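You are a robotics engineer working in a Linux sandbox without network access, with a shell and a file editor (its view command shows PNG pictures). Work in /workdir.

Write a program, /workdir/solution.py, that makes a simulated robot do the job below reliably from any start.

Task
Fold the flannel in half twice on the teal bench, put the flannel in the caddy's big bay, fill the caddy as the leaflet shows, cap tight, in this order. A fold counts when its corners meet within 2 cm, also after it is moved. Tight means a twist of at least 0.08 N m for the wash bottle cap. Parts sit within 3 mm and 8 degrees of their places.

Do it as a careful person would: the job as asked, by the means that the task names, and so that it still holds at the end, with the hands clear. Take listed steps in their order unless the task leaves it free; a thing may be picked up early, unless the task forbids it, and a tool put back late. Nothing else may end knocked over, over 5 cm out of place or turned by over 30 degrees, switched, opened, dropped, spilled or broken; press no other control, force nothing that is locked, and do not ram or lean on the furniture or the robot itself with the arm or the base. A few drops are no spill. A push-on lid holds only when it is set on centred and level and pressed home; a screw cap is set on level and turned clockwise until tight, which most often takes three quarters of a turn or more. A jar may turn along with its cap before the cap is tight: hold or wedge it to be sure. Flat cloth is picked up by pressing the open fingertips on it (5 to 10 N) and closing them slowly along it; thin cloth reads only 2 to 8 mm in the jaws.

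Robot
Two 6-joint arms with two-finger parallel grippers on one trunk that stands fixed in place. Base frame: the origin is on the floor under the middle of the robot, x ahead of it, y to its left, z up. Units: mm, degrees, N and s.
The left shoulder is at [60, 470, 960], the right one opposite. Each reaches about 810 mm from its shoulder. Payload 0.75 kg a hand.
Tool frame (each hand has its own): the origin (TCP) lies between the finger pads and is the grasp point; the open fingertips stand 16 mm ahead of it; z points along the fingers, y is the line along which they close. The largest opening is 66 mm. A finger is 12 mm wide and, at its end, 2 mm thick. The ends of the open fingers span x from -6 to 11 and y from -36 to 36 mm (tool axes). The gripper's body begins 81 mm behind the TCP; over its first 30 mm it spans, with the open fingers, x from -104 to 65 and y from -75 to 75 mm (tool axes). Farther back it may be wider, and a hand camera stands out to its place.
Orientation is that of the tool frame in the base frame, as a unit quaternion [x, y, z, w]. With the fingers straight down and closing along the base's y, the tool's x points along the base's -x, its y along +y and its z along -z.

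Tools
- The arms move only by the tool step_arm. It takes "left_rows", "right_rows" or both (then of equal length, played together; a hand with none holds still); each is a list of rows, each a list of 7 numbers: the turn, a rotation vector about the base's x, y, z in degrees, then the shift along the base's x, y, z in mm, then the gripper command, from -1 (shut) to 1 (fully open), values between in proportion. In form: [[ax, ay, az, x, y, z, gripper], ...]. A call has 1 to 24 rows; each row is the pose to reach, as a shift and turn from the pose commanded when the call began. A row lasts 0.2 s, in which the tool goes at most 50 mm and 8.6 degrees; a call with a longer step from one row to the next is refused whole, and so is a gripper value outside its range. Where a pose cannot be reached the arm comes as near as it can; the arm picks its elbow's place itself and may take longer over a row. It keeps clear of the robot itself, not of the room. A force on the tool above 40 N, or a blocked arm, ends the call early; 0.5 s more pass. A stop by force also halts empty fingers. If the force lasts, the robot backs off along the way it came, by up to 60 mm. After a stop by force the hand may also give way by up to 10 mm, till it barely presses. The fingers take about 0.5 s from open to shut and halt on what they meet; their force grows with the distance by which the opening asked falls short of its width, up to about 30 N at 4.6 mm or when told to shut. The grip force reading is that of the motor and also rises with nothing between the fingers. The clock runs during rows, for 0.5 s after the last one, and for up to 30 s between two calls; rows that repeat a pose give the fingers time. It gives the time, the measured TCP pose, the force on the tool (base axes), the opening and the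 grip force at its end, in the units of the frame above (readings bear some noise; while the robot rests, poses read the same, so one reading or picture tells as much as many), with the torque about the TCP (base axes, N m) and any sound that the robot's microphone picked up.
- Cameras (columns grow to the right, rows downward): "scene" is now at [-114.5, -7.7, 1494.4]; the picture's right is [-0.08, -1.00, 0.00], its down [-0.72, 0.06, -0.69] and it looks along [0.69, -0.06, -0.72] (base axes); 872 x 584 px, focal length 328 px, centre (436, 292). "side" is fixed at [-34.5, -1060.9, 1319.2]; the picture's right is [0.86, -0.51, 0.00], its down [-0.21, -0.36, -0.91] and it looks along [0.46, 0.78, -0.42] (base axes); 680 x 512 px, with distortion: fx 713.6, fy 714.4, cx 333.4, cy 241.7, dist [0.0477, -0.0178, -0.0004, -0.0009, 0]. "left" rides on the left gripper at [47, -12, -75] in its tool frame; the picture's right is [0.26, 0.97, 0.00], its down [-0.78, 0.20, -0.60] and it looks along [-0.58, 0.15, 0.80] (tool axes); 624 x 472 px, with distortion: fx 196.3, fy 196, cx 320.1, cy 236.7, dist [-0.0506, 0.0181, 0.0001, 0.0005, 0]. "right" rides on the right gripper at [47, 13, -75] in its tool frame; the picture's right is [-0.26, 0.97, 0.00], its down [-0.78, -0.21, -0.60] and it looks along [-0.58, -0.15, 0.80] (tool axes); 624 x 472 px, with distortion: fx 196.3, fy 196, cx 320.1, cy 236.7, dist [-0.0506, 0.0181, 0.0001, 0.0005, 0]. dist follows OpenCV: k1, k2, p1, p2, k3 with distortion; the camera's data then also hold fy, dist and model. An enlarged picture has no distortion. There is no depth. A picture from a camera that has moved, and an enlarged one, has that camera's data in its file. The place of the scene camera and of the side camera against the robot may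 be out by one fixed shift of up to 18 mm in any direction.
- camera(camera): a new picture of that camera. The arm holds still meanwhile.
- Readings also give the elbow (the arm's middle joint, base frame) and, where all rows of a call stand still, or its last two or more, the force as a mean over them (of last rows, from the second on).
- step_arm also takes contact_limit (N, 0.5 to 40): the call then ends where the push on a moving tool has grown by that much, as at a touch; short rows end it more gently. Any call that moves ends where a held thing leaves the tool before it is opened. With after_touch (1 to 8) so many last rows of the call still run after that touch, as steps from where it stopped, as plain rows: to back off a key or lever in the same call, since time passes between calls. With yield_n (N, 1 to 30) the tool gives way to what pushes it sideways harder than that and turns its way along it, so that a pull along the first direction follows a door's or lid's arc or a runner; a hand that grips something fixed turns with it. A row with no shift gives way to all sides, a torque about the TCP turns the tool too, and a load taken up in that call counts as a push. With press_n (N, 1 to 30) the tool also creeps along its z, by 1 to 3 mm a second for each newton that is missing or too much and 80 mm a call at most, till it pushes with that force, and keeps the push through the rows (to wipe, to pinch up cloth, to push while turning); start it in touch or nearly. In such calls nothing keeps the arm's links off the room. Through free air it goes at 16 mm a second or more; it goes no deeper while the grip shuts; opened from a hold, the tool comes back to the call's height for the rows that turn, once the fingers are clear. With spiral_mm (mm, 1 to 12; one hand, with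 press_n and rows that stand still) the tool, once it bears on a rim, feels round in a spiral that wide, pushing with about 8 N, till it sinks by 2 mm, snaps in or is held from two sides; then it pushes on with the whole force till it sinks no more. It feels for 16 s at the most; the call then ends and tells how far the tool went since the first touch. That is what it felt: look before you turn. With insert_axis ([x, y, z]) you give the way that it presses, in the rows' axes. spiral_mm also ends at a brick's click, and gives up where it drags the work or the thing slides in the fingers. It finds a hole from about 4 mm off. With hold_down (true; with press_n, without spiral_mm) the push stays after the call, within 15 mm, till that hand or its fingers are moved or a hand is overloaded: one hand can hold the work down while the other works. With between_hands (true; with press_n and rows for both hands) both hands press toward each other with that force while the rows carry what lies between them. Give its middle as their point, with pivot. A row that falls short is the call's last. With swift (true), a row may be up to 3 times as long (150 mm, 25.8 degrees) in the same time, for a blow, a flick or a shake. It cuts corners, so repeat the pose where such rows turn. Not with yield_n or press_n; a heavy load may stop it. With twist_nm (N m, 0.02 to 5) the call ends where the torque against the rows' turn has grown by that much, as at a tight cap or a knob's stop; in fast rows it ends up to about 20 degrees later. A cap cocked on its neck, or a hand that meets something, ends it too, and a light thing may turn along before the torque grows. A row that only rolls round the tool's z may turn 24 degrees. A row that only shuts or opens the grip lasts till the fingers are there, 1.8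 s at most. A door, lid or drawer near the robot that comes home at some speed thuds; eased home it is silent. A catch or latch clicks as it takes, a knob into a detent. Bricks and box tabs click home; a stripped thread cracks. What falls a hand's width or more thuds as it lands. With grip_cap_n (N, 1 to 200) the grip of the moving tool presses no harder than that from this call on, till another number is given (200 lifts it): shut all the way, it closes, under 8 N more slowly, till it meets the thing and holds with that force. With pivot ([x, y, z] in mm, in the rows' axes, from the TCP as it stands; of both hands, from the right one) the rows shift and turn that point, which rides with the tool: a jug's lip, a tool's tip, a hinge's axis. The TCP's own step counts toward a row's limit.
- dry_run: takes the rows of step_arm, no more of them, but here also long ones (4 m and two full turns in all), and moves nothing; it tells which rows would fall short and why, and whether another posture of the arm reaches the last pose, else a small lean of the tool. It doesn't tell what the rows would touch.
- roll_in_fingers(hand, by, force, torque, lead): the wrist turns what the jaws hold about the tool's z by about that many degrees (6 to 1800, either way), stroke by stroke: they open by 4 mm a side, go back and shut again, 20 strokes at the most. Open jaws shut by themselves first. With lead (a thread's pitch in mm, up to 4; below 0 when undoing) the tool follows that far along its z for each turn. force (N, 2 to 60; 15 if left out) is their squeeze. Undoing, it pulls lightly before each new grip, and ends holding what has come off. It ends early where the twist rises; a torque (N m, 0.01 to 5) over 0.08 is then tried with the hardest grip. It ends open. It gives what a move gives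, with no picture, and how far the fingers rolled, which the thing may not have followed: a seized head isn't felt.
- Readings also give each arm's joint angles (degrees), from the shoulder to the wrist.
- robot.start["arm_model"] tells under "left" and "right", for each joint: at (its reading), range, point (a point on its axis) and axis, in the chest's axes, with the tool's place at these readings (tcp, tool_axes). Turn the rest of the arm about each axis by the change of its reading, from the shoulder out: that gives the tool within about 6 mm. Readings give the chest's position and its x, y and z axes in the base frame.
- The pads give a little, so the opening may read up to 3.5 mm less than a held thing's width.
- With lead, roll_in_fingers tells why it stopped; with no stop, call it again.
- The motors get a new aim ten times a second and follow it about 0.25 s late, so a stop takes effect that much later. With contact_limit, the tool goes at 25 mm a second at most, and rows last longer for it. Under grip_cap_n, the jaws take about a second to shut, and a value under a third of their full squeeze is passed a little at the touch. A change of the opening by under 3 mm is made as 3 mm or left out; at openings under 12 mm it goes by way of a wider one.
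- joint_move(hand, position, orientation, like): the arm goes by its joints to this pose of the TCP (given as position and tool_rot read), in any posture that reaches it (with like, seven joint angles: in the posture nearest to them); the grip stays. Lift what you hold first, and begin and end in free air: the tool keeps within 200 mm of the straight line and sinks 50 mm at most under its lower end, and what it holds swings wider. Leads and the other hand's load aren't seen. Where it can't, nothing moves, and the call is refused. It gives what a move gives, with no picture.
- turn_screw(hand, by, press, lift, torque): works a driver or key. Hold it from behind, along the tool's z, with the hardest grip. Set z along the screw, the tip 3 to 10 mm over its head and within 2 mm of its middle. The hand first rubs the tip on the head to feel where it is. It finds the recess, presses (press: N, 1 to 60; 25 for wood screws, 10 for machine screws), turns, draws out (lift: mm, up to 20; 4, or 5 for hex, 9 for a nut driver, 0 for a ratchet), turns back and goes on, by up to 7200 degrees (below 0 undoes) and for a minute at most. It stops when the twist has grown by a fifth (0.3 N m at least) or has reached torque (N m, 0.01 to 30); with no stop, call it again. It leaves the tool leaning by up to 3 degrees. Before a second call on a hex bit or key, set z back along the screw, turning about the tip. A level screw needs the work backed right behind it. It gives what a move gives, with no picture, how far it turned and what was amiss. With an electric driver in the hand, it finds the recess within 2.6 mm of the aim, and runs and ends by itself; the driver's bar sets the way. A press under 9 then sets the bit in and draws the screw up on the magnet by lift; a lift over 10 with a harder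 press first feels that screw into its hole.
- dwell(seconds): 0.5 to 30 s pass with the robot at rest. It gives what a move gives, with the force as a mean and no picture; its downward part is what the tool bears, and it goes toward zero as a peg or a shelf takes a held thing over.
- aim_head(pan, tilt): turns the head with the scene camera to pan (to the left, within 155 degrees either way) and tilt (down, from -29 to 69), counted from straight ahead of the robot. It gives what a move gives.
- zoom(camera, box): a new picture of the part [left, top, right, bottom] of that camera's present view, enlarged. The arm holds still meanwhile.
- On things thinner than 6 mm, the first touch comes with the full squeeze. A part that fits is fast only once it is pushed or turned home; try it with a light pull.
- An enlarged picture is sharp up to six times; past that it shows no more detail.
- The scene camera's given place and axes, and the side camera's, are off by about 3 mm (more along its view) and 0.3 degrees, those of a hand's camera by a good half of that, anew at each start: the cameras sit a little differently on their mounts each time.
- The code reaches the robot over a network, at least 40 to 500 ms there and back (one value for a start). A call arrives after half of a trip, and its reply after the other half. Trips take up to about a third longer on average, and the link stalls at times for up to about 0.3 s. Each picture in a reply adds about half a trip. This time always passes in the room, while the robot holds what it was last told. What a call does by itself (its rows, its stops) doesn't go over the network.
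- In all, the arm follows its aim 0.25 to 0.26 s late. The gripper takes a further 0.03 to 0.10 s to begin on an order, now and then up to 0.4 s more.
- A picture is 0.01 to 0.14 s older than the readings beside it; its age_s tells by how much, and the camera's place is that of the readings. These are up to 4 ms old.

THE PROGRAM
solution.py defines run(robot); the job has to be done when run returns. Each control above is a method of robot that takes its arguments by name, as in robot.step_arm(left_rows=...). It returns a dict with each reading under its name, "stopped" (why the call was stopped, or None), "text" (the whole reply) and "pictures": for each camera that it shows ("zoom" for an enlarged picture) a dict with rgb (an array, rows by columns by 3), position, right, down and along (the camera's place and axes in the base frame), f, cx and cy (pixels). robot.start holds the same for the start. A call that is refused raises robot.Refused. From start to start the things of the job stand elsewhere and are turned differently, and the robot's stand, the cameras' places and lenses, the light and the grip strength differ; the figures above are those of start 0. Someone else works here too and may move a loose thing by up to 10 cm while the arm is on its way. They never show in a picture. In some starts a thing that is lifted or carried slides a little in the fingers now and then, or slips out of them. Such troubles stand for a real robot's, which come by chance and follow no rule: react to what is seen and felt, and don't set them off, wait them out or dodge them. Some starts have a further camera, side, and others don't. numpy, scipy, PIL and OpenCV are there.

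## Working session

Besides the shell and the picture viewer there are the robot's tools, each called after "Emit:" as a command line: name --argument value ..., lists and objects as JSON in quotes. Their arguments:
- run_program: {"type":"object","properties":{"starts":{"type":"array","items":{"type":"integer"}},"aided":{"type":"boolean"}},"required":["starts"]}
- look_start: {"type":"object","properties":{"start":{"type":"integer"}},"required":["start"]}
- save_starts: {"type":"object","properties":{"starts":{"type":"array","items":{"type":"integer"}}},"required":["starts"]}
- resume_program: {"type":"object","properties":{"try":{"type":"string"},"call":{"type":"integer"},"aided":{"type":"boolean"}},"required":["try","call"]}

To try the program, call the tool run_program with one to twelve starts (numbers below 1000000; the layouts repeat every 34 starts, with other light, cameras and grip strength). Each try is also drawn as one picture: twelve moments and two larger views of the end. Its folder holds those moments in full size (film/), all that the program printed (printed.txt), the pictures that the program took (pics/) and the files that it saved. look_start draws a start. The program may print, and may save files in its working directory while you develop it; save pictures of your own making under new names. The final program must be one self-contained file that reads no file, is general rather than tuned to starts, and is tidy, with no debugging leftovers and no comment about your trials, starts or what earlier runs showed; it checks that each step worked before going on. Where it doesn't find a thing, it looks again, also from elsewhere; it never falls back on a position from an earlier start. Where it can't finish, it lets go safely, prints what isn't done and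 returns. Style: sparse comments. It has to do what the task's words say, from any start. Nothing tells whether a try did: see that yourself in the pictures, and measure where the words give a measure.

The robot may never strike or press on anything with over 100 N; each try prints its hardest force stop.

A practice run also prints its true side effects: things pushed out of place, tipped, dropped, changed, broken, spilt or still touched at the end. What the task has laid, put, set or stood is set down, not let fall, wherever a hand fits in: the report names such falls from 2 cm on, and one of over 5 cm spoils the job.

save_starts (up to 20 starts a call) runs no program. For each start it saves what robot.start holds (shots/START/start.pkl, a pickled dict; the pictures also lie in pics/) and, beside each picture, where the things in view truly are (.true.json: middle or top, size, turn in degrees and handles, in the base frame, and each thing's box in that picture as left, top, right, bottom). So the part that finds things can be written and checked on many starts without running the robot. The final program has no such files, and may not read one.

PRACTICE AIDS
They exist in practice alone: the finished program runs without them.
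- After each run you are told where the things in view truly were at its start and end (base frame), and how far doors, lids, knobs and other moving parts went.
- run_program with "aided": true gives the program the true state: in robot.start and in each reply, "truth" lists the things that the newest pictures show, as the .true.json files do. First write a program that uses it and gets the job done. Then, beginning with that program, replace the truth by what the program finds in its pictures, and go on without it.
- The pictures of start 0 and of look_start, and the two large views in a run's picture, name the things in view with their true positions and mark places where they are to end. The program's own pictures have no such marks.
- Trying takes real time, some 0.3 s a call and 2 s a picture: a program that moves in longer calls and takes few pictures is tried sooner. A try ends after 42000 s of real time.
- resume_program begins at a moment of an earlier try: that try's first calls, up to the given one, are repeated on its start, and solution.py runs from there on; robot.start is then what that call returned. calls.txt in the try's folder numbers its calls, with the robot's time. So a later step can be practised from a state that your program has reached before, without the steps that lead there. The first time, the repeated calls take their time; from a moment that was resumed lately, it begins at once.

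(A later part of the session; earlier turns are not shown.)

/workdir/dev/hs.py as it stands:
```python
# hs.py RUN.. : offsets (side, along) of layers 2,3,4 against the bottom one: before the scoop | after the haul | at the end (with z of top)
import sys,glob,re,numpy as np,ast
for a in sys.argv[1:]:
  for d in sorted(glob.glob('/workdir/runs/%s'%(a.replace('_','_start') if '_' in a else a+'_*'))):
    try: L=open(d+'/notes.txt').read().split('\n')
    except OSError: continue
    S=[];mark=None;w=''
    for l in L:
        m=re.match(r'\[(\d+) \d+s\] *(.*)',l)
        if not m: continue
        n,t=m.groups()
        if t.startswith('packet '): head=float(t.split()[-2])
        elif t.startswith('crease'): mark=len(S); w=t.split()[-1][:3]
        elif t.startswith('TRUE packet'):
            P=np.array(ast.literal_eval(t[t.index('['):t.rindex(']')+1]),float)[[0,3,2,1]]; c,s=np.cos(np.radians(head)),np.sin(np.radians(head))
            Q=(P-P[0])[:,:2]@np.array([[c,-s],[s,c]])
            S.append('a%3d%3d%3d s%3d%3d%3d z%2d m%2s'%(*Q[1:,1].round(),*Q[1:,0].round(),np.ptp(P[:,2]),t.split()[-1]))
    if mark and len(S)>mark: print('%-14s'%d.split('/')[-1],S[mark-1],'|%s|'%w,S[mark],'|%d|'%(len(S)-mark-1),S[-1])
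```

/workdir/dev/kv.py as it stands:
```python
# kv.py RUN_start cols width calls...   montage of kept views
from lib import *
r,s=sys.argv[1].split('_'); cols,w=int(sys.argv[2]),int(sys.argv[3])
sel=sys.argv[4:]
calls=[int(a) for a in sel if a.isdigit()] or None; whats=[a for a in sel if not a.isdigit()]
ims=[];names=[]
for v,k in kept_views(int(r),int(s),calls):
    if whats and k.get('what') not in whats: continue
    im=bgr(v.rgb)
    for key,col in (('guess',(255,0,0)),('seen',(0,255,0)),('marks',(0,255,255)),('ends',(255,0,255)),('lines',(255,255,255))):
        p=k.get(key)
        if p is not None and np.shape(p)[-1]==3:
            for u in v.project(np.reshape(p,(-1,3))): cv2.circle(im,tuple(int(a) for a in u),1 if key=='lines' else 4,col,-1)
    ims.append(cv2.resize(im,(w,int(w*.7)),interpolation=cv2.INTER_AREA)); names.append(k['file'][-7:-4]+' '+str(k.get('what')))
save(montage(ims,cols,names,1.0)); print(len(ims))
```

Emit:
run_program --starts '[2043,2060,2045,2048,2054,2067,2042,2057,2047,2041,2040,2065]' --aided true

```text
start 2043: the program ran to its end; ended at 481 s after 231 calls; force stops 0; side effects: none; picture: runs/212_start2043/film.png
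truly, at the start (base frame, mm): flannel middle [491.0, 261.0, 741.0], its own corners [[360.0, 440.0, 741.0], [314.0, 141.0, 741.0], [613.0, 89.0, 741.0], [659.0, 388.0, 743.0]], 100% lying open; teal bench top [620.0, 80.0, 740.0], turned -90.0 degrees; caddy's big bay top [551.0, -70.0, 748.0], turned -90.0 degrees; velvet record brush middle [344.0, -290.0, 758.0], turned 174.0 degrees; record wash bottle middle [439.0, -342.0, 780.0], turned -13.0 degrees; record weight middle [504.0, -406.0, 758.0], turned -84.0 degrees; spindle adapter middle [714.0, -255.0, 749.0], turned 42.0 degrees; spindle adapter middle [501.0, -245.0, 749.0], turned -79.0 degrees; stylus brush middle [508.0, -315.0, 760.0], turned -99.0 degrees; wash bottle cap middle [394.0, -219.0, 749.0], turned 13.0 degrees; record care caddy middle [485.0, -70.0, 761.0], turned -90.0 degrees; brush stand middle [595.0, -235.0, 749.0], turned -180.0 degrees
truly, at the end (base frame, mm): flannel middle [573.0, -38.0, 756.0], its own corners [[643.0, 1.0, 749.0], [634.0, 26.0, 751.0], [635.0, 26.0, 750.0], [638.0, 25.0, 749.0]], 24% lying open; teal bench top [620.0, 80.0, 740.0], turned -90.0 degrees; caddy's big bay top [552.0, -70.0, 748.0], turned -90.0 degrees; velvet record brush middle [344.0, -290.0, 758.0], turned 174.0 degrees; record wash bottle middle [439.0, -342.0, 780.0], turned -13.0 degrees; record weight middle [504.0, -406.0, 758.0], turned -84.0 degrees; spindle adapter middle [714.0, -255.0, 749.0], turned 42.0 degrees; spindle adapter middle [501.0, -245.0, 749.0], turned -79.0 degrees; stylus brush middle [508.0, -315.0, 760.0], turned -99.0 degrees; wash bottle cap middle [394.0, -219.0, 749.0], turned 13.0 degrees

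start 2060: the program ran to its end; ended at 634 s after 278 calls; force stops 0; side effects: none; picture: runs/212_start2060/film.png
truly, at the start (base frame, mm): flannel middle [503.0, 263.0, 741.0], its own corners [[349.0, 423.0, 741.0], [344.0, 121.0, 741.0], [647.0, 109.0, 741.0], [653.0, 411.0, 743.0]], 100% lying open; teal bench top [620.0, 80.0, 740.0], turned -90.0 degrees; caddy's big bay top [551.0, -70.0, 748.0], turned -90.0 degrees; velvet record brush middle [325.0, -317.0, 758.0], turned -158.0 degrees; record wash bottle middle [547.0, -338.0, 780.0], turned -28.0 degrees; record weight middle [412.0, -226.0, 758.0], turned 37.0 degrees; spindle adapter middle [522.0, -241.0, 749.0], turned -5.0 degrees; spindle adapter middle [615.0, -374.0, 749.0], turned -8.0 degrees; stylus brush middle [662.0, -252.0, 760.0], turned -11.0 degrees; wash bottle cap middle [611.0, -441.0, 749.0], turned -178.0 degrees; brush stand middle [595.0, -235.0, 749.0], turned 180.0 degrees; record care caddy middle [485.0, -70.0, 761.0], turned -90.0 degrees
truly, at the end (base frame, mm): flannel middle [577.0, -34.0, 756.0], its own corners [[643.0, 26.0, 749.0], [643.0, 26.0, 757.0], [641.0, 26.0, 755.0], [640.0, 26.0, 751.0]], 22% lying open; teal bench top [620.0, 80.0, 740.0], turned -90.0 degrees; caddy's big bay top [551.0, -70.0, 748.0], turned -90.0 degrees; velvet record brush middle [325.0, -317.0, 758.0], turned -158.0 degrees; record wash bottle middle [547.0, -338.0, 780.0], turned -28.0 degrees; record weight middle [412.0, -226.0, 758.0], turned 37.0 degrees; spindle adapter middle [522.0, -241.0, 749.0], turned -5.0 degrees; spindle adapter middle [615.0, -374.0, 749.0], turned -8.0 degrees; stylus brush middle [662.0, -252.0, 760.0],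 turned -11.0 degrees; wash bottle cap middle [611.0, -441.0, 749.0], turned -178.0 degrees; brush stand middle [595.0, -235.0, 749.0], turned 180.0 degrees

start 2045: the program ran to its end; ended at 676 s after 327 calls; force stops 0; side effects: none; picture: runs/212_start2045/film.png
truly, at the start (base frame, mm): flannel middle [511.0, 173.0, 741.0], its own corners [[325.0, 294.0, 741.0], [388.0, -1.0, 741.0], [686.0, 56.0, 741.0], [624.0, 352.0, 743.0]], 100% lying open; teal bench top [670.0, -20.0, 740.0], turned -90.0 degrees; caddy's big bay top [601.0, -170.0, 748.0], turned -90.0 degrees; velvet record brush middle [376.0, -417.0, 758.0], turned 109.0 degrees; record wash bottle middle [774.0, -379.0, 780.0], turned -127.0 degrees; record weight middle [617.0, -405.0, 758.0], turned -59.0 degrees; spindle adapter middle [705.0, -390.0, 749.0], turned -115.0 degrees; spindle adapter middle [484.0, -492.0, 749.0], turned -58.0 degrees; stylus brush middle [503.0, -429.0, 760.0], turned -48.0 degrees; wash bottle cap middle [541.0, -359.0, 749.0], turned -131.0 degrees; record care caddy middle [535.0, -170.0, 761.0], turned -90.0 degrees; brush stand middle [645.0, -335.0, 749.0], turned -180.0 degrees
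truly, at the end (base frame, mm): flannel middle [626.0, -133.0, 756.0], its own corners [[691.0, -84.0, 754.0], [693.0, -86.0, 750.0], [692.0, -82.0, 750.0], [682.0, -74.0, 750.0]], 24% lying open; teal bench top [670.0, -20.0, 740.0], turned -90.0 degrees; caddy's big bay top [602.0, -170.0, 748.0], turned -90.0 degrees; velvet record brush middle [376.0, -417.0, 758.0], turned 109.0 degrees; record wash bottle middle [774.0, -379.0, 780.0], turned -127.0 degrees; record weight middle [617.0, -405.0, 758.0], turned -59.0 degrees; spindle adapter middle [705.0, -390.0, 749.0], turned -115.0 degrees; spindle adapter middle [484.0, -492.0, 749.0], turned -58.0 degrees; stylus brush middle [503.0, -429.0, 760.0], turned -48.0 degrees; wash bottle cap middle [541.0, -359.0, 749.0], turned -131.0 degrees; brush stand middle [645.0, -335.0, 749.0], turned -180.0 degrees; record care caddy middle [535.0, -170.0, 761.0], turned -90.0 degrees

start 2048: the program ran to its end; ended at 789 s after 315 calls; force stops 0; side effects: none; picture: runs/212_start2048/film.png
truly, at the start (base frame, mm): flannel middle [473.0, 139.0, 741.0], its own corners [[279.0, 246.0, 741.0], [363.0, -44.0, 741.0], [657.0, 35.0, 741.0], [572.0, 325.0, 743.0]], 100% lying open; teal bench top [620.0, -20.0, 740.0], turned -90.0 degrees; caddy's big bay top [551.0, -170.0, 748.0], turned -90.0 degrees; velvet record brush middle [380.0, -457.0, 758.0], turned 79.0 degrees; record wash bottle middle [299.0, -397.0, 780.0], turned 139.0 degrees; record weight middle [536.0, -434.0, 758.0], turned -77.0 degrees; spindle adapter middle [678.0, -541.0, 749.0], turned 123.0 degrees; spindle adapter middle [672.0, -350.0, 749.0], turned 26.0 degrees; stylus brush middle [502.0, -345.0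, 760.0], turned 83.0 degrees; wash bottle cap middle [505.0, -545.0, 749.0], turned -125.0 degrees; record care caddy middle [485.0, -170.0, 761.0], turned -90.0 degrees; brush stand middle [595.0, -335.0, 749.0], turned 180.0 degrees
truly, at the end (base frame, mm): flannel middle [572.0, -142.0, 753.0], its own corners [[643.0, -80.0, 749.0], [643.0, -74.0, 756.0], [643.0, -74.0, 753.0], [632.0, -74.0, 749.0]], 26% lying open; teal bench top [620.0, -20.0, 740.0], turned -90.0 degrees; caddy's big bay top [551.0, -170.0, 748.0], turned -90.0 degrees; velvet record brush middle [380.0, -457.0, 758.0], turned 79.0 degrees; record wash bottle middle [299.0, -397.0, 780.0], turned 139.0 degrees; record weight middle [536.0, -434.0, 758.0], turned -77.0 degrees; spindle adapter middle [678.0, -541.0, 749.0], turned 123.0 degrees; spindle adapter middle [672.0, -350.0, 749.0], turned 26.0 degrees; stylus brush middle [502.0, -345.0, 760.0], turned 83.0 degrees; wash bottle cap middle [505.0, -545.0, 749.0], turned -125.0 degrees; brush stand middle [595.0, -335.0, 749.0], turned 180.0 degrees; record care caddy middle [485.0, -170.0, 761.0], turned -90.0 degrees

start 2054: the program ran to its end; ended at 1268 s after 604 calls; force stops 0; side effects: none; picture: runs/212_start2054/film.png
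truly, at the start (base frame, mm): flannel middle [460.0, 183.0, 741.0], its own corners [[254.0, 264.0, 741.0], [375.0, -12.0, 741.0], [655.0, 105.0, 744.0], [534.0, 381.0, 743.0]], 100% lying open; teal bench top [570.0, -20.0, 740.0], turned -90.0 degrees; caddy's big bay top [501.0, -170.0, 748.0], turned -90.0 degrees; velvet record brush middle [311.0, -475.0, 758.0], turned -177.0 degrees; record wash bottle middle [419.0, -541.0, 780.0], turned 42.0 degrees; record weight middle [484.0, -365.0, 758.0], turned -95.0 degrees; spindle adapter middle [546.0, -468.0, 749.0], turned 155.0 degrees; spindle adapter middle [284.0, -338.0, 749.0], turned -162.0 degrees; stylus brush middle [744.0, -344.0, 760.0], turned -31.0 degrees; wash bottle cap middle [660.0, -367.0, 749.0], turned 115.0 degrees; brush stand middle [545.0, -335.0, 749.0], turned 180.0 degrees; record care caddy middle [435.0, -170.0, 761.0], turned -90.0 degrees
truly, at the end (base frame, mm): flannel middle [526.0, -135.0, 757.0], its own corners [[595.0, -86.0, 751.0], [595.0, -77.0, 759.0], [595.0, -79.0, 754.0], [589.0, -88.0, 753.0]], 22% lying open; teal bench top [570.0, -20.0, 740.0], turned -90.0 degrees; caddy's big bay top [503.0, -170.0, 748.0], turned -90.0 degrees; velvet record brush middle [311.0, -475.0, 758.0], turned -177.0 degrees; record wash bottle middle [419.0, -541.0, 780.0], turned 42.0 degrees; record weight middle [484.0, -365.0, 758.0], turned -95.0 degrees; spindle adapter middle [546.0, -468.0, 749.0], turned 155.0 degrees; spindle adapter middle [284.0, -338.0, 749.0], turned -162.0 degrees; stylus brush middle [744.0, -344.0, 760.0], turned -31.0 degrees; wash bottle cap middle [660.0, -367.0, 749.0], turned 115.0 degrees; brush stand middle [545.0, -335.0, 749.0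], turned 180.0 degrees; record care caddy middle [437.0, -170.0, 761.0], turned -90.0 degrees

start 2067: the program ran to its end; ended at 521 s after 232 calls; force stops 0; side effects: none; picture: runs/212_start2067/film.png
truly, at the start (base frame, mm): flannel middle [488.0, 252.0, 741.0], its own corners [[309.0, 382.0, 741.0], [356.0, 84.0, 741.0], [657.0, 126.0, 741.0], [609.0, 425.0, 743.0]], 100% lying open; teal bench top [620.0, 30.0, 740.0], turned -90.0 degrees; caddy's big bay top [551.0, -120.0, 748.0], turned -90.0 degrees; velvet record brush middle [384.0, -271.0, 758.0], turned -175.0 degrees; record wash bottle middle [451.0, -457.0, 780.0], turned -30.0 degrees; record weight middle [529.0, -315.0, 758.0], turned 73.0 degrees; spindle adapter middle [420.0, -376.0, 749.0], turned -77.0 degrees; spindle adapter middle [613.0, -378.0, 749.0], turned 67.0 degrees; stylus brush middle [509.0, -413.0, 760.0], turned -134.0 degrees; wash bottle cap middle [321.0, -330.0, 749.0], turned -169.0 degrees; record care caddy middle [485.0, -120.0, 761.0], turned -90.0 degrees; brush stand middle [595.0, -285.0, 749.0], turned -180.0 degrees
truly, at the end (base frame, mm): flannel middle [569.0, -85.0, 755.0], its own corners [[643.0, -24.0, 749.0], [636.0, -24.0, 754.0], [631.0, -24.0, 753.0], [638.0, -24.0, 751.0]], 25% lying open; teal bench top [620.0, 30.0, 740.0], turned -90.0 degrees; caddy's big bay top [552.0, -120.0, 748.0], turned -90.0 degrees; velvet record brush middle [384.0, -271.0, 758.0], turned -175.0 degrees; record wash bottle middle [451.0, -457.0, 780.0], turned -30.0 degrees; record weight middle [529.0, -315.0, 758.0], turned 73.0 degrees; spindle adapter middle [420.0, -376.0, 749.0], turned -77.0 degrees; spindle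 adapter middle [613.0, -378.0, 749.0], turned 67.0 degrees; stylus brush middle [509.0, -413.0, 760.0], turned -134.0 degrees; wash bottle cap middle [321.0, -330.0, 749.0], turned -169.0 degrees; brush stand middle [595.0, -285.0, 749.0], turned -180.0 degrees

start 2042: the program ran to its end; ended at 775 s after 351 calls; force stops 0; side effects: none; picture: runs/212_start2042/film.png
truly, at the start (base frame, mm): flannel middle [479.0, 171.0, 741.0], its own corners [[301.0, 303.0, 741.0], [347.0, 6.0, 741.0], [647.0, 44.0, 741.0], [602.0, 343.0, 743.0]], 100% lying open; teal bench top [570.0, 30.0, 740.0], turned -90.0 degrees; caddy's big bay top [501.0, -120.0, 748.0], turned -90.0 degrees; velvet record brush middle [469.0, -365.0, 758.0], turned 143.0 degrees; record wash bottle middle [564.0, -380.0, 780.0], turned 85.0 degrees; record weight middle [645.0, -340.0, 758.0], turned 82.0 degrees; spindle adapter middle [305.0, -300.0, 749.0], turned -61.0 degrees; spindle adapter middle [351.0, -424.0, 749.0], turned -62.0 degrees; stylus brush middle [466.0, -280.0, 760.0], turned -121.0 degrees; wash bottle cap middle [417.0, -254.0, 749.0], turned 8.0 degrees; brush stand middle [545.0, -285.0, 749.0], turned 180.0 degrees; record care caddy middle [435.0, -120.0, 761.0], turned -90.0 degrees
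truly, at the end (base frame, mm): flannel middle [547.0, -80.0, 756.0], its own corners [[607.0, -28.0, 754.0], [649.0, -72.0, 741.0], [607.0, -28.0, 759.0], [603.0, -28.0, 755.0]], 24% lying open; teal bench top [570.0, 30.0, 740.0], turned -90.0 degrees; caddy's big bay top [513.0, -121.0, 748.0], turned -91.0 degrees; velvet record brush middle [469.0, -365.0, 758.0], turned 143.0 degrees; record wash bottle middle [564.0, -380.0, 780.0], turned 85.0 degrees; record weight middle [645.0, -340.0, 758.0], turned 82.0 degrees; spindle adapter middle [305.0, -300.0, 749.0], turned -61.0 degrees; spindle adapter middle [351.0, -424.0, 749.0], turned -62.0 degrees; stylus brush middle [466.0, -280.0, 760.0], turned -121.0 degrees; wash bottle cap middle [417.0, -254.0, 749.0], turned 8.0 degrees; brush stand middle [545.0, -285.0, 749.0], turned 180.0 degrees

start 2057: the program ran to its end; ended at 554 s after 273 calls; force stops 0; side effects: none; picture: runs/212_start2057/film.png
truly, at the start (base frame, mm): flannel middle [463.0, 261.0, 741.0], its own corners [[316.0, 427.0, 741.0], [298.0, 126.0, 741.0], [600.0, 101.0, 741.0], [619.0, 403.0, 743.0]], 100% lying open; teal bench top [570.0, 30.0, 740.0], turned -90.0 degrees; caddy's big bay top [501.0, -120.0, 748.0], turned -90.0 degrees; velvet record brush middle [268.0, -326.0, 758.0], turned -71.0 degrees; record wash bottle middle [352.0, -278.0, 780.0], turned 9.0 degrees; record weight middle [451.0, -300.0, 758.0], turned 75.0 degrees; spindle adapter middle [560.0, -449.0, 749.0], turned 130.0 degrees; spindle adapter middle [363.0, -364.0, 749.0], turned 143.0 degrees; stylus brush middle [491.0, -452.0, 760.0], turned 109.0 degrees; wash bottle cap middle [665.0, -250.0, 749.0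], turned -16.0 degrees; record care caddy middle [435.0, -120.0, 761.0], turned -90.0 degrees; brush stand middle [545.0, -285.0, 749.0], turned 180.0 degrees
truly, at the end (base frame, mm): flannel middle [528.0, -91.0, 755.0], its own corners [[596.0, -27.0, 749.0], [596.0, -26.0, 760.0], [596.0, -27.0, 757.0], [584.0, -25.0, 750.0]], 24% lying open; teal bench top [570.0, 30.0, 740.0], turned -90.0 degrees; caddy's big bay top [504.0, -121.0, 748.0], turned -90.0 degrees; velvet record brush middle [268.0, -326.0, 758.0], turned -71.0 degrees; record wash bottle middle [352.0, -278.0, 780.0], turned 9.0 degrees; record weight middle [451.0, -300.0, 758.0], turned 75.0 degrees; spindle adapter middle [560.0, -449.0, 749.0], turned 130.0 degrees; spindle adapter middle [363.0, -364.0, 749.0], turned 143.0 degrees; stylus brush middle [491.0, -452.0, 760.0], turned 109.0 degrees; wash bottle cap middle [665.0, -250.0, 749.0], turned -16.0 degrees; brush stand middle [545.0, -285.0, 749.0], turned 180.0 degrees

start 2047: the program ran to its end; ended at 571 s after 277 calls; force stops 0; side effects: none; picture: runs/212_start2047/film.png
truly, at the start (base frame, mm): flannel middle [402.0, 266.0, 741.0], its own corners [[246.0, 423.0, 741.0], [245.0, 121.0, 741.0], [549.0, 115.0, 741.0], [549.0, 417.0, 743.0]], 100% lying open; teal bench top [520.0, 80.0, 740.0], turned -90.0 degrees; caddy's big bay top [451.0, -70.0, 748.0], turned -90.0 degrees; velvet record brush middle [242.0, -269.0, 758.0], turned -115.0 degrees; record wash bottle middle [383.0, -223.0, 780.0], turned -107.0 degrees; record weight middle [517.0, -308.0, 758.0], turned -141.0 degrees; spindle adapter middle [575.0, -392.0, 749.0], turned -51.0 degrees; spindle adapter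 middle [320.0, -273.0, 749.0], turned -163.0 degrees; stylus brush middle [401.0, -404.0, 760.0], turned 43.0 degrees; wash bottle cap middle [670.0, -215.0, 749.0], turned -3.0 degrees; record care caddy middle [385.0, -70.0, 761.0], turned -90.0 degrees; brush stand middle [495.0, -235.0, 749.0], turned 180.0 degrees; leaflet middle [698.0, 66.0, 873.0], turned -88.0 degrees
truly, at the end (base frame, mm): flannel middle [471.0, -32.0, 755.0], its own corners [[544.0, 24.0, 754.0], [535.0, 28.0, 756.0], [534.0, 26.0, 756.0], [539.0, 28.0, 753.0]], 25% lying open; teal bench top [520.0, 80.0, 740.0], turned -90.0 degrees; caddy's big bay top [452.0, -69.0, 748.0], turned -90.0 degrees; velvet record brush middle [242.0, -269.0, 758.0], turned -115.0 degrees; record wash bottle middle [383.0, -223.0, 780.0], turned -107.0 degrees; record weight middle [517.0, -308.0, 758.0], turned -141.0 degrees; spindle adapter middle [575.0, -392.0, 749.0], turned -51.0 degrees; spindle adapter middle [320.0, -273.0, 749.0], turned -163.0 degrees; stylus brush middle [401.0, -404.0, 760.0], turned 43.0 degrees; wash bottle cap middle [670.0, -215.0, 749.0], turned -3.0 degrees; brush stand middle [495.0, -235.0, 749.0], turned 180.0 degrees

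start 2041: the program ran to its end; ended at 694 s after 305 calls; force stops 0; side effects: none; picture: runs/212_start2041/film.png
truly, at the start (base frame, mm): flannel middle [464.0, 303.0, 741.0], its own corners [[309.0, 461.0, 741.0], [306.0, 159.0, 741.0], [610.0, 150.0, 741.0], [613.0, 453.0, 743.0]], 100% lying open; teal bench top [570.0, 130.0, 740.0], turned -90.0 degrees; caddy's big bay top [501.0, -20.0, 748.0], turned -90.0 degrees; velvet record brush middle [295.0, -239.0, 758.0], turned -92.0 degrees; record wash bottle middle [713.0, -272.0, 780.0], turned -80.0 degrees; record weight middle [364.0, -228.0, 758.0], turned 132.0 degrees; spindle adapter middle [444.0, -363.0, 749.0], turned 64.0 degrees; spindle adapter middle [470.0, -269.0, 749.0], turned 37.0 degrees; stylus brush middle [531.0, -256.0, 760.0], turned 161.0 degrees; wash bottle cap middle [359.0, -161.0, 749.0], turned -168.0 degrees; brush stand middle [545.0, -185.0, 749.0], turned 180.0 degrees; record care caddy middle [435.0, -20.0, 761.0], turned -90.0 degrees
truly, at the end (base frame, mm): flannel middle [526.0, 20.0, 755.0], its own corners [[595.0, 80.0, 749.0], [589.0, 80.0, 758.0], [586.0, 80.0, 752.0], [595.0, 80.0, 751.0]], 23% lying open; teal bench top [570.0, 130.0, 740.0], turned -90.0 degrees; caddy's big bay top [504.0, -17.0, 748.0], turned -90.0 degrees; velvet record brush middle [295.0, -239.0, 758.0], turned -92.0 degrees; record wash bottle middle [713.0, -272.0, 780.0], turned -80.0 degrees; record weight middle [364.0, -228.0, 758.0], turned 132.0 degrees; spindle adapter middle [444.0, -363.0, 749.0], turned 64.0 degrees; spindle adapter middle [470.0, -269.0, 749.0], turned 37.0 degrees; stylus brush middle [531.0, -256.0, 760.0],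 turned 161.0 degrees; wash bottle cap middle [359.0, -161.0, 749.0], turned -168.0 degrees; brush stand middle [545.0, -185.0, 749.0], turned 180.0 degrees

start 2040: the program ran to its end; ended at 588 s after 231 calls; force stops 0; side effects: none; picture: runs/212_start2040/film.png
truly, at the start (base frame, mm): flannel middle [431.0, 273.0, 741.0], its own corners [[231.0, 368.0, 741.0], [333.0, 84.0, 741.0], [621.0, 181.0, 741.0], [519.0, 465.0, 743.0]], 100% lying open; teal bench top [570.0, 80.0, 740.0], turned -90.0 degrees; caddy's big bay top [501.0, -70.0, 748.0], turned -90.0 degrees; velvet record brush middle [349.0, -418.0, 758.0], turned -81.0 degrees; record wash bottle middle [443.0, -451.0, 780.0], turned 168.0 degrees; record weight middle [443.0, -272.0, 758.0], turned -60.0 degrees; spindle adapter middle [571.0, -318.0, 749.0], turned 134.0 degrees; spindle adapter middle [652.0, -246.0, 749.0], turned -53.0 degrees; stylus brush middle [673.0, -386.0, 760.0], turned -169.0 degrees; wash bottle cap middle [291.0, -245.0, 749.0], turned -62.0 degrees; brush stand middle [545.0, -235.0, 749.0], turned -180.0 degrees; record care caddy middle [435.0, -70.0, 761.0], turned -90.0 degrees; leaflet middle [749.0, 18.0, 873.0], turned -90.0 degrees
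truly, at the end (base frame, mm): flannel middle [522.0, -36.0, 755.0], its own corners [[593.0, 26.0, 749.0], [591.0, 26.0, 754.0], [593.0, 24.0, 752.0], [592.0, 23.0, 751.0]], 24% lying open; teal bench top [570.0, 80.0, 740.0], turned -90.0 degrees; caddy's big bay top [501.0, -70.0, 748.0], turned -90.0 degrees; velvet record brush middle [349.0, -418.0, 758.0], turned -81.0 degrees; record wash bottle middle [443.0, -451.0, 780.0], turned 168.0 degrees; record weight middle [443.0, -272.0, 758.0], turned -60.0 degrees; spindle adapter middle [571.0, -318.0, 749.0], turned 134.0 degrees; spindle adapter middle [652.0, -246.0, 749.0], turned -53.0 degrees; stylus brush middle [673.0, -386.0, 760.0], turned -169.0 degrees; wash bottle cap middle [291.0, -245.0, 749.0], turned -62.0 degrees; brush stand middle [545.0, -235.0, 749.0], turned -180.0 degrees

start 2065: the program ran to its end; ended at 546 s after 273 calls; force stops 0; side effects: none; picture: runs/212_start2065/film.png
truly, at the start (base frame, mm): flannel middle [523.0, 164.0, 741.0], its own corners [[385.0, 338.0, 741.0], [351.0, 38.0, 741.0], [652.0, -3.0, 741.0], [686.0, 297.0, 743.0]], 100% lying open; teal bench top [620.0, -20.0, 740.0], turned -90.0 degrees; caddy's big bay top [551.0, -170.0, 748.0], turned -90.0 degrees; velvet record brush middle [292.0, -351.0, 758.0], turned -85.0 degrees; record wash bottle middle [358.0, -417.0, 780.0], turned -121.0 degrees; record weight middle [377.0, -331.0, 758.0], turned 79.0 degrees; spindle adapter middle [698.0, -523.0, 749.0], turned 97.0 degrees; spindle adapter middle [612.0, -452.0, 749.0], turned 58.0 degrees; stylus brush middle [659.0, -376.0, 760.0], turned 166.0 degrees; wash bottle cap middle [464.0, -332.0, 749.0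], turned -62.0 degrees; record care caddy middle [485.0, -170.0, 761.0], turned -90.0 degrees; brush stand middle [595.0, -335.0, 749.0], turned -180.0 degrees
truly, at the end (base frame, mm): flannel middle [575.0, -136.0, 755.0], its own corners [[644.0, -78.0, 749.0], [643.0, -74.0, 754.0], [642.0, -74.0, 752.0], [644.0, -75.0, 751.0]], 23% lying open; teal bench top [620.0, -20.0, 740.0], turned -90.0 degrees; caddy's big bay top [552.0, -170.0, 748.0], turned -90.0 degrees; velvet record brush middle [292.0, -351.0, 758.0], turned -85.0 degrees; record wash bottle middle [358.0, -417.0, 780.0], turned -121.0 degrees; record weight middle [377.0, -331.0, 758.0], turned 79.0 degrees; spindle adapter middle [698.0, -523.0, 749.0], turned 97.0 degrees; spindle adapter middle [612.0, -452.0, 749.0], turned 58.0 degrees; stylus brush middle [659.0, -376.0, 760.0], turned 166.0 degrees; wash bottle cap middle [464.0, -332.0, 749.0], turned -62.0 degrees; brush stand middle [595.0, -335.0, 749.0], turned -180.0 degrees; record care caddy middle [485.0, -170.0, 761.0], turned -90.0 degrees
```

```bash
cd /workdir/dev && python3 hs.py 212; cat nt.sh; for s in 2043 2042 2054; do echo == $s; ./nt.sh 212_$s 'settle|follow|press|slid|line|ridge|tips|raised|packet \[|outline' | cut -c1-220 | tail -n 70 | grep -v -E 'TRUE (hauled|scooped|sided|pinched|gathered|lifted)'; done
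```

```text
212_start2040  a  6 26 21 s -1 -1  0 z 5 m26 |3.3| a-12  9  4 s  1  0  0 z 5 m21 |1| a -3 -2  0 s -1  0 -2 z 5 m 5
212_start2041  a 11 23 17 s -5-16-14 z 2 m28 |3.6| a  8 13 12 s -6-19-18 z 3 m23 |3| a  0  0  0 s  0 -9 -6 z 9 m11
212_start2042  a  2 18 20 s -3  1  1 z 1 m20 |3.0| a  0 -7 -6 s -6 10  9 z 3 m18 |7| a  0  0-42 s -4  0 44 z18 m65
212_start2043  a 14 37 36 s-14-21-16 z 2 m43 |5.9| a 26 31 32 s-26-31-30 z 1 m44 |1| a 24 26 26 s -3 -6 -7 z 2 m27
212_start2045  a  4  8 10 s -7  9 10 z 2 m18 |2.9| a  4-39-40 s-10 21 20 z 3 m53 |5| a 10  2 -2 s -9  1  2 z 4 m16
212_start2047  a  9 23 24 s -3 -9 -9 z 1 m26 |2.6| a  6 11 10 s -7-15-15 z 5 m19 |3| a  4  3  4 s -5-10 -9 z 3 m10
212_start2048  a  8 12 18 s -9  4  4 z 3 m18 |2.8| a  9  5  5 s-12  1  1 z 6 m15 |5| a  6  6  6 s-11  0  0 z 7 m13
212_start2054  a  6 18 17 s -4  6  6 z 2 m19 |3.8| a-11 -2 -6 s -3  9  8 z 4 m15 |1| a -2  7  9 s -6  0  0 z 8 m14
212_start2057  a 15 26 30 s-15 -1 -1 z 2 m30 |3.1| a 12  9 13 s-16 -1 -1 z 5 m20 |3| a  2  0  1 s-12  0  0 z11 m16
212_start2060  a  0  7  5 s -6 -2  3 z 2 m10 |3.1| a  0  1  1 s -8 -7 -2 z 4 m 8 |3| a  0  0  0 s -3 -2  0 z 8 m 8
212_start2065  a  4  7  6 s -3 -3  0 z 3 m 8 |3.8| a  2  1  1 s -5 -6 -4 z 4 m 7 |3| a  3  4  4 s  0 -2 -1 z 5 m 6
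212_start2067  a  3  6  4 s  0 -1  6 z 3 m 8 |3.3| a  4  3  4 s -8-15-13 z 4 m15 |1| a  0  0  0 s -5-12 -7 z 5 m13
#!/bin/bash
# nt.sh RUN_start [grep -v pattern]
d=$(ls -d /workdir/runs/$(printf %03d $((10#${1%_*})))_start${1#*_})
cat $d/notes.txt | sed 's/^\[\([0-9]*\) [0-9]*s\] */\1 /; s/array(//g; s/[(),]//g; s/  */ /g' | tr -d "'" | grep -Ev "${2:-^zzz}" | grep -Ev '^ |^$' | cut -c1-190
== 2043
7 survey 0.77 0.95 940 [491.18 -62.84 752. ] [ 0.09 -0.26 0.16]
9 sight left 0.68 315 [ 3.03 -0.34 -2.84 2.6 -4.79 -1.95]
11 sight left 0.79 173 [-3.39 -0.25 0.09 0.48 -0.51 -0.18]
13 sight left 0.83 519 [-4.53 1.65 -1.05 -0.02 0.09 -0.03]
15 sight left 0.76 294 [ 0.37 -0.35 -0.2 0.01 -0.04 -0.1 ]
17 sight left 0.89 634 [ 0.81 -0.56 -0.51 0.15 -0.14 -0.08]
21 sight right 0.90 463 [ 5.19 5.56 -0.96 1.79 0.71 0.96]
23 sight right 0.94 593 [ 1.55 0.34 -0.22 0. 0.24 -0.03]
25 sight right 0.97 402 [-0.33 -0.48 0.13 -0.11 -0.09 -0.02]
27 sight right 0.87 366 [-0.15 -0.08 -0.02 -0.11 0.07 -0.02]
29 sight right 1.00 688 [ 0.45 0.33 -0.04 0.07 0.01 0.07]
31 CHECKPOINT cal
32 TRUE flannel [[360 440 1] [314 141 1] [613 89 1] [659 388 3]] top 4.00 AB 303 DC 303 max 433
45 TRUE flannel [[283 360 1] [282 57 1] [585 51 1] [587 353 2]] top 3.00 AB 304 DC 303 max 432
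45 CHECKPOINT placed1
62 CHECKPOINT hung1
65 CHECKPOINT fold1
70 TRUE flannel [[341 393 3] [339 90 2] [343 86 1] [350 388 1]] top 15.00 AB 10 DC 6 max 307
85 TRUE flannel [[590 228 3] [289 200 1] [285 194 1] [586 219 1]] top 14.00 AB 10 DC 7 max 307
85 CHECKPOINT placed2
104 CHECKPOINT hung2
107 CHECKPOINT fold2
112 TRUE flannel [[374 237 1] [344 214 3] [344 210 1] [358 219 2]] top 30.00 AB 24 DC 4 max 40
134 CHECKPOINT turned
134 knock 169.20 -11.63 -173.13
154 squared 121.48
154 CHECKPOINT squared
155 top corner 177.81 False
172 top corner 193.11 False
191 top corner 192.05 False
191 CHECKPOINT beside
196 bite 5.90
197 crease 5.90
208 top corner 127.92 0
208 CHECKPOINT inside
208 knock 147.01 -152.82 -186.54
216 TRUE dragged [[649 8 9] [642 33 11] [641 33 9] [645 32 9]] top 39.00 AB 24 DC 2 max 26
220 TRUE knocked [[649 8 9] [642 33 11] [641 33 9] [644 32 9]] top 40.00 AB 25 DC 2 max 26
224 stroked left 48.25 [-14.45 -21.33 7.86]
231 top corner 179.03 True
231 stowed [133.89 122.13] [-50.93 -32.21 0. ] [104.91 96.08 0. ]
231 CHECKPOINT stowed
231 END wall 648.65 cpu 13.55
== 2042
63 CHECKPOINT fold1
68 TRUE flannel [[326 341 3] [326 40 2] [329 36 1] [336 337 1]] top 15.00 AB 11 DC 5 max 305
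83 TRUE flannel [[538 177 3] [238 150 2] [235 147 1] [534 167 1]] top 15.00 AB 11 DC 4 max 304
83 CHECKPOINT placed2
102 CHECKPOINT hung2
105 CHECKPOINT fold2
110 TRUE flannel [[341 155 1] [328 142 3] [325 143 1] [340 144 3]] top 31.00 AB 11 DC 4 max 20
128 CHECKPOINT turned
128 knock 160.87 -41.38 -171.62
148 squared 116.06
148 CHECKPOINT squared
149 top corner 193.04 False
166 top corner 197.12 False
183 top corner 180.06 False
183 CHECKPOINT beside
188 bite 3.00
189 crease 3.00
200 top corner 135.01 0
200 CHECKPOINT inside
200 knock 149.30 -171.93 -168.54
206 TRUE dragged [[595 -14 9] [596 -18 16] [596 -16 12] [591 -14 11]] top 47.00 AB 4 DC 4 max 8
210 TRUE knocked [[595 -14 9] [596 -19 15] [596 -17 12] [591 -14 11]] top 43.00 AB 4 DC 4 max 8
214 stroked right 25.39 [-15.94 -22.31 6.14]
221 top corner 201.89 False
221 CHECKPOINT inside+
221 knock 142.66 -153.14 -132.42
228 TRUE dragged [[601 -22 9] [628 -33 30] [601 -29 11] [599 -23 11]] top 44.00 AB 3 DC 33 max 36
232 TRUE knocked [[601 -22 9] [624 -31 32] [601 -29 11] [599 -23 11]] top 44.00 AB 3 DC 31 max 34
236 stroked right 26.63 [-14.52 -22.61 5.51]
243 top corner 196.07 False
243 CHECKPOINT inside++
243 knock 150.85 -147.17 -147.88
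250 TRUE dragged [[601 -15 9] [632 -20 25] [602 -18 9] [598 -15 11]] top 43.00 AB 4 DC 34 max 37
254 TRUE knocked [[601 -15 9] [629 -20 27] [602 -18 9] [598 -15 11]] top 43.00 AB 4 DC 33 max 35
258 stroked right 26.60 [-14.1 -22.3 6. ]
265 top corner 199.42 False
265 CHECKPOINT inside+++
265 knock 146.37 -148.47 -131.77
272 TRUE dragged [[605 -16 9] [636 -25 8] [607 -16 9] [602 -15 10]] top 43.00 AB 3 DC 30 max 35
276 TRUE knocked [[605 -16 9] [637 -26 11] [607 -16 9] [602 -15 11]] top 43.00 AB 4 DC 32 max 37
280 stroked right 27.72 [-14.6 -20.57 7.67]
287 top corner 186.15 False
287 CHECKPOINT inside++++
287 knock 150.87 -135.68 -151.39
293 TRUE dragged [[605 -17 9] [632 -26 6] [606 -17 14] [601 -17 12]] top 48.00 AB 5 DC 29 max 33
297 TRUE knocked [[605 -18 9] [635 -30 7] [606 -17 14] [601 -17 12]] top 46.00 AB 5 DC 33 max 37
301 stroked right 27.58 [-13.77 -21.67 8.15]
308 top corner 189.79 False
308 CHECKPOINT inside+++++
308 knock 138.33 -146.09 -131.54
314 TRUE dragged [[608 -16 16] [648 -48 1] [609 -16 17] [606 -16 17]] top 40.00 AB 2 DC 53 max 55
318 TRUE knocked [[608 -16 16] [648 -45 1] [609 -16 17] [607 -16 17]] top 41.00 AB 1 DC 51 max 53
322 stroked right 28.19 [-14.61 -20.97 8.93]
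329 top corner 183.63 False
329 CHECKPOINT inside++++++
329 knock 143.32 -146.99 -137.81
336 TRUE dragged [[609 -17 11] [649 -44 1] [610 -17 13] [607 -17 13]] top 47.00 AB 3 DC 49 max 51
340 TRUE knocked [[609 -17 11] [650 -46 1] [610 -17 13] [607 -17 13]] top 46.00 AB 3 DC 51 max 53
344 stroked right 28.91 [-14.06 -21.04 9.82]
351 top corner 197.13 True
351 stowed [142.45 139.15] [-44.43 -39.85 0. ] [112.58 95.78 0. ]
351 CHECKPOINT stowed
351 END wall 1125.44 cpu 19.52
== 2054
167 top corner 188.04 False
184 top corner 179.93 False
184 CHECKPOINT beside
189 bite 8.50
194 top corner 182.87 False
194 CHECKPOINT beside+
199 bite 8.50
204 top corner 189.83 False
222 top corner 184.93 False
222 CHECKPOINT beside++
227 bite 0.00
232 top corner 204.89 False
249 top corner 187.82 False
249 CHECKPOINT beside+++
258 bite 0.00
268 top corner 205.98 False
268 CHECKPOINT beside++++
277 bite 0.00
287 top corner 233.96 False
287 TROUBLE Traceback most recent call last:
<run_path>.Trouble: the flannel could not be brought into the bay
288 top corner 233.99 False
306 top corner 194.91 False
306 CHECKPOINT beside+++++
311 bite 0.00
316 top corner 212.86 False
335 top corner 190.92 False
335 CHECKPOINT beside++++++
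344 bite 0.00
354 top corner 212.87 False
371 top corner 194.92 False
371 CHECKPOINT beside+++++++
380 bite 0.00
390 top corner 222.90 False
411 top corner 195.94 False
411 CHECKPOINT beside++++++++
420 bite 0.00
430 top corner 222.00 False
448 top corner 194.84 False
448 CHECKPOINT beside+++++++++
457 bite 0.00
467 top corner 224.93 False
467 TROUBLE Traceback most recent call last:
<run_path>.Trouble: the flannel could not be brought into the bay
468 top corner 224.96 False
488 top corner 197.92 False
488 CHECKPOINT beside++++++++++
493 bite 0.00
498 top corner 218.86 False
516 top corner 191.93 False
516 CHECKPOINT beside+++++++++++
525 bite 0.00
535 top corner 221.94 False
555 top corner 192.94 False
555 CHECKPOINT beside++++++++++++
564 bite 3.80
566 crease 3.80
582 top corner 128.07 0
582 CHECKPOINT inside
582 knock 148.29 -163.89 -190.76
589 TRUE dragged [[591 -77 9] [591 -74 12] [591 -75 9] [584 -77 12]] top 42.00 AB 8 DC 3 max 8
593 TRUE knocked [[591 -77 9] [591 -74 11] [591 -75 9] [584 -77 12]] top 40.00 AB 8 DC 2 max 8
597 stroked right 16.92 [-14.17 -20.25 6.31]
604 top corner 191.56 True
604 stowed [146.09 122.36] [-50.01 -24.32 0. ] [103.94 94.36 0. ]
604 CHECKPOINT stowed
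604 END wall 1504.42 cpu 33.85
```

```bash
cd /workdir/dev && ./nt.sh 212_2042 'settle|slid|line|ridge|raised|outline' | awk '$1>=183 && $1<=245' ; python3 kv.py 212_2042 4 400 200 206 210 221 228 232 243 351
```

```text
183 follow 0.97 1107 [ 0.01 0. 0.17 -0. 0.02 0. ]
183 packet [[-254.0 231.0] [-164.0 132.0] [-45.0 198.0] [-134.0 313.0]] [146.98 162.85] 35.82 45.00
183 TRUE packet [[389 190 1] [378 207 2] [379 205 1] [385 190 2]] top 32.00 AB 4 DC 2 max 20
183 top corner 180.06 False
183 CHECKPOINT beside
186 press [right -1.0 push 2.0 f 1.7 [-5.2 -7.5]]
187 tips [71.15 4.8 -0.27] -0.91
188 bite 3.00
189 crease 3.00
190 TRUE scooped [[383 202 1] [370 217 2] [371 215 1] [378 202 3]] top 77.00 AB 5 DC 2 max 20
193 TRUE hauled [[576 32 1] [587 27 6] [588 27 3] [571 33 1]] top 104.00 AB 5 DC 3 max 18
195 TRUE hauled [[576 -48 9] [586 -56 11] [586 -56 9] [570 -48 11]] top 49.00 AB 6 DC 2 max 18
200 follow 0.98 1040 [-0.01 -0. 0.19 -0. 0.03 -0. ]
200 packet [[-63.0 76.0] [-57.0 -61.0] [81.0 -79.0] [81.0 54.0]] [181.18 144.16] -3.52 45.00
200 TRUE packet [[576 -48 9] [585 -55 12] [586 -56 10] [570 -48 11]] top 43.00 AB 6 DC 2 max 18
200 top corner 135.01 0
200 CHECKPOINT inside
200 knock 149.30 -171.93 -168.54
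203 press [right 10.3 push 6.0 f 5.2 [-5.3 -5.4]]
206 TRUE dragged [[595 -14 9] [596 -18 16] [596 -16 12] [591 -14 11]] top 47.00 AB 4 DC 4 max 8
210 TRUE knocked [[595 -14 9] [596 -19 15] [596 -17 12] [591 -14 11]] top 43.00 AB 4 DC 4 max 8
214 press [right 11.6 push 2.0 f 3.6 [-11.2 -8.2]]
214 stroked right 25.39 [-15.94 -22.31 6.14]
221 follow 0.97 973 [ 3.24 0.49 0.14 -0.02 0.04 -0.35]
221 packet [[-55.0 93.0] [-42.0 -18.0] [102.0 -48.0] [118.0 84.0]] [175.25 143.85] -4.70 45.00
221 TRUE packet [[600 -15 9] [606 -25 35] [600 -21 10] [595 -15 12]] top 44.00 AB 6 DC 26 max 28
221 top corner 201.89 False
221 CHECKPOINT inside+
221 knock 142.66 -153.14 -132.42
224 press [right 10.4 push 6.0 f 4.4 [ 0. -0.1]]
225 press [right 10.2 push 7.6 f 6.7 [-8.4 -7.2]]
228 TRUE dragged [[601 -22 9] [628 -33 30] [601 -29 11] [599 -23 11]] top 44.00 AB 3 DC 33 max 36
232 TRUE knocked [[601 -22 9] [624 -31 32] [601 -29 11] [599 -23 11]] top 44.00 AB 3 DC 31 max 34
236 press [right 10.8 push 2.0 f 3.0 [-8.1 -7.2]]
236 stroked right 26.63 [-14.52 -22.61 5.51]
243 follow 0.96 1029 [ 1.01 -0.23 0.25 0. 0.04 -0.2 ]
243 packet [[-49.0 80.0] [-35.0 -32.0] [114.0 -57.0] [130.0 66.0]] [182.67 149.65] -4.88 45.00
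243 TRUE packet [[602 -24 9] [633 -45 21] [602 -30 11] [600 -24 11]] top 44.00 AB 3 DC 36 max 40
243 top corner 196.07 False
243 CHECKPOINT inside++
243 knock 150.85 -147.17 -147.88
8
```

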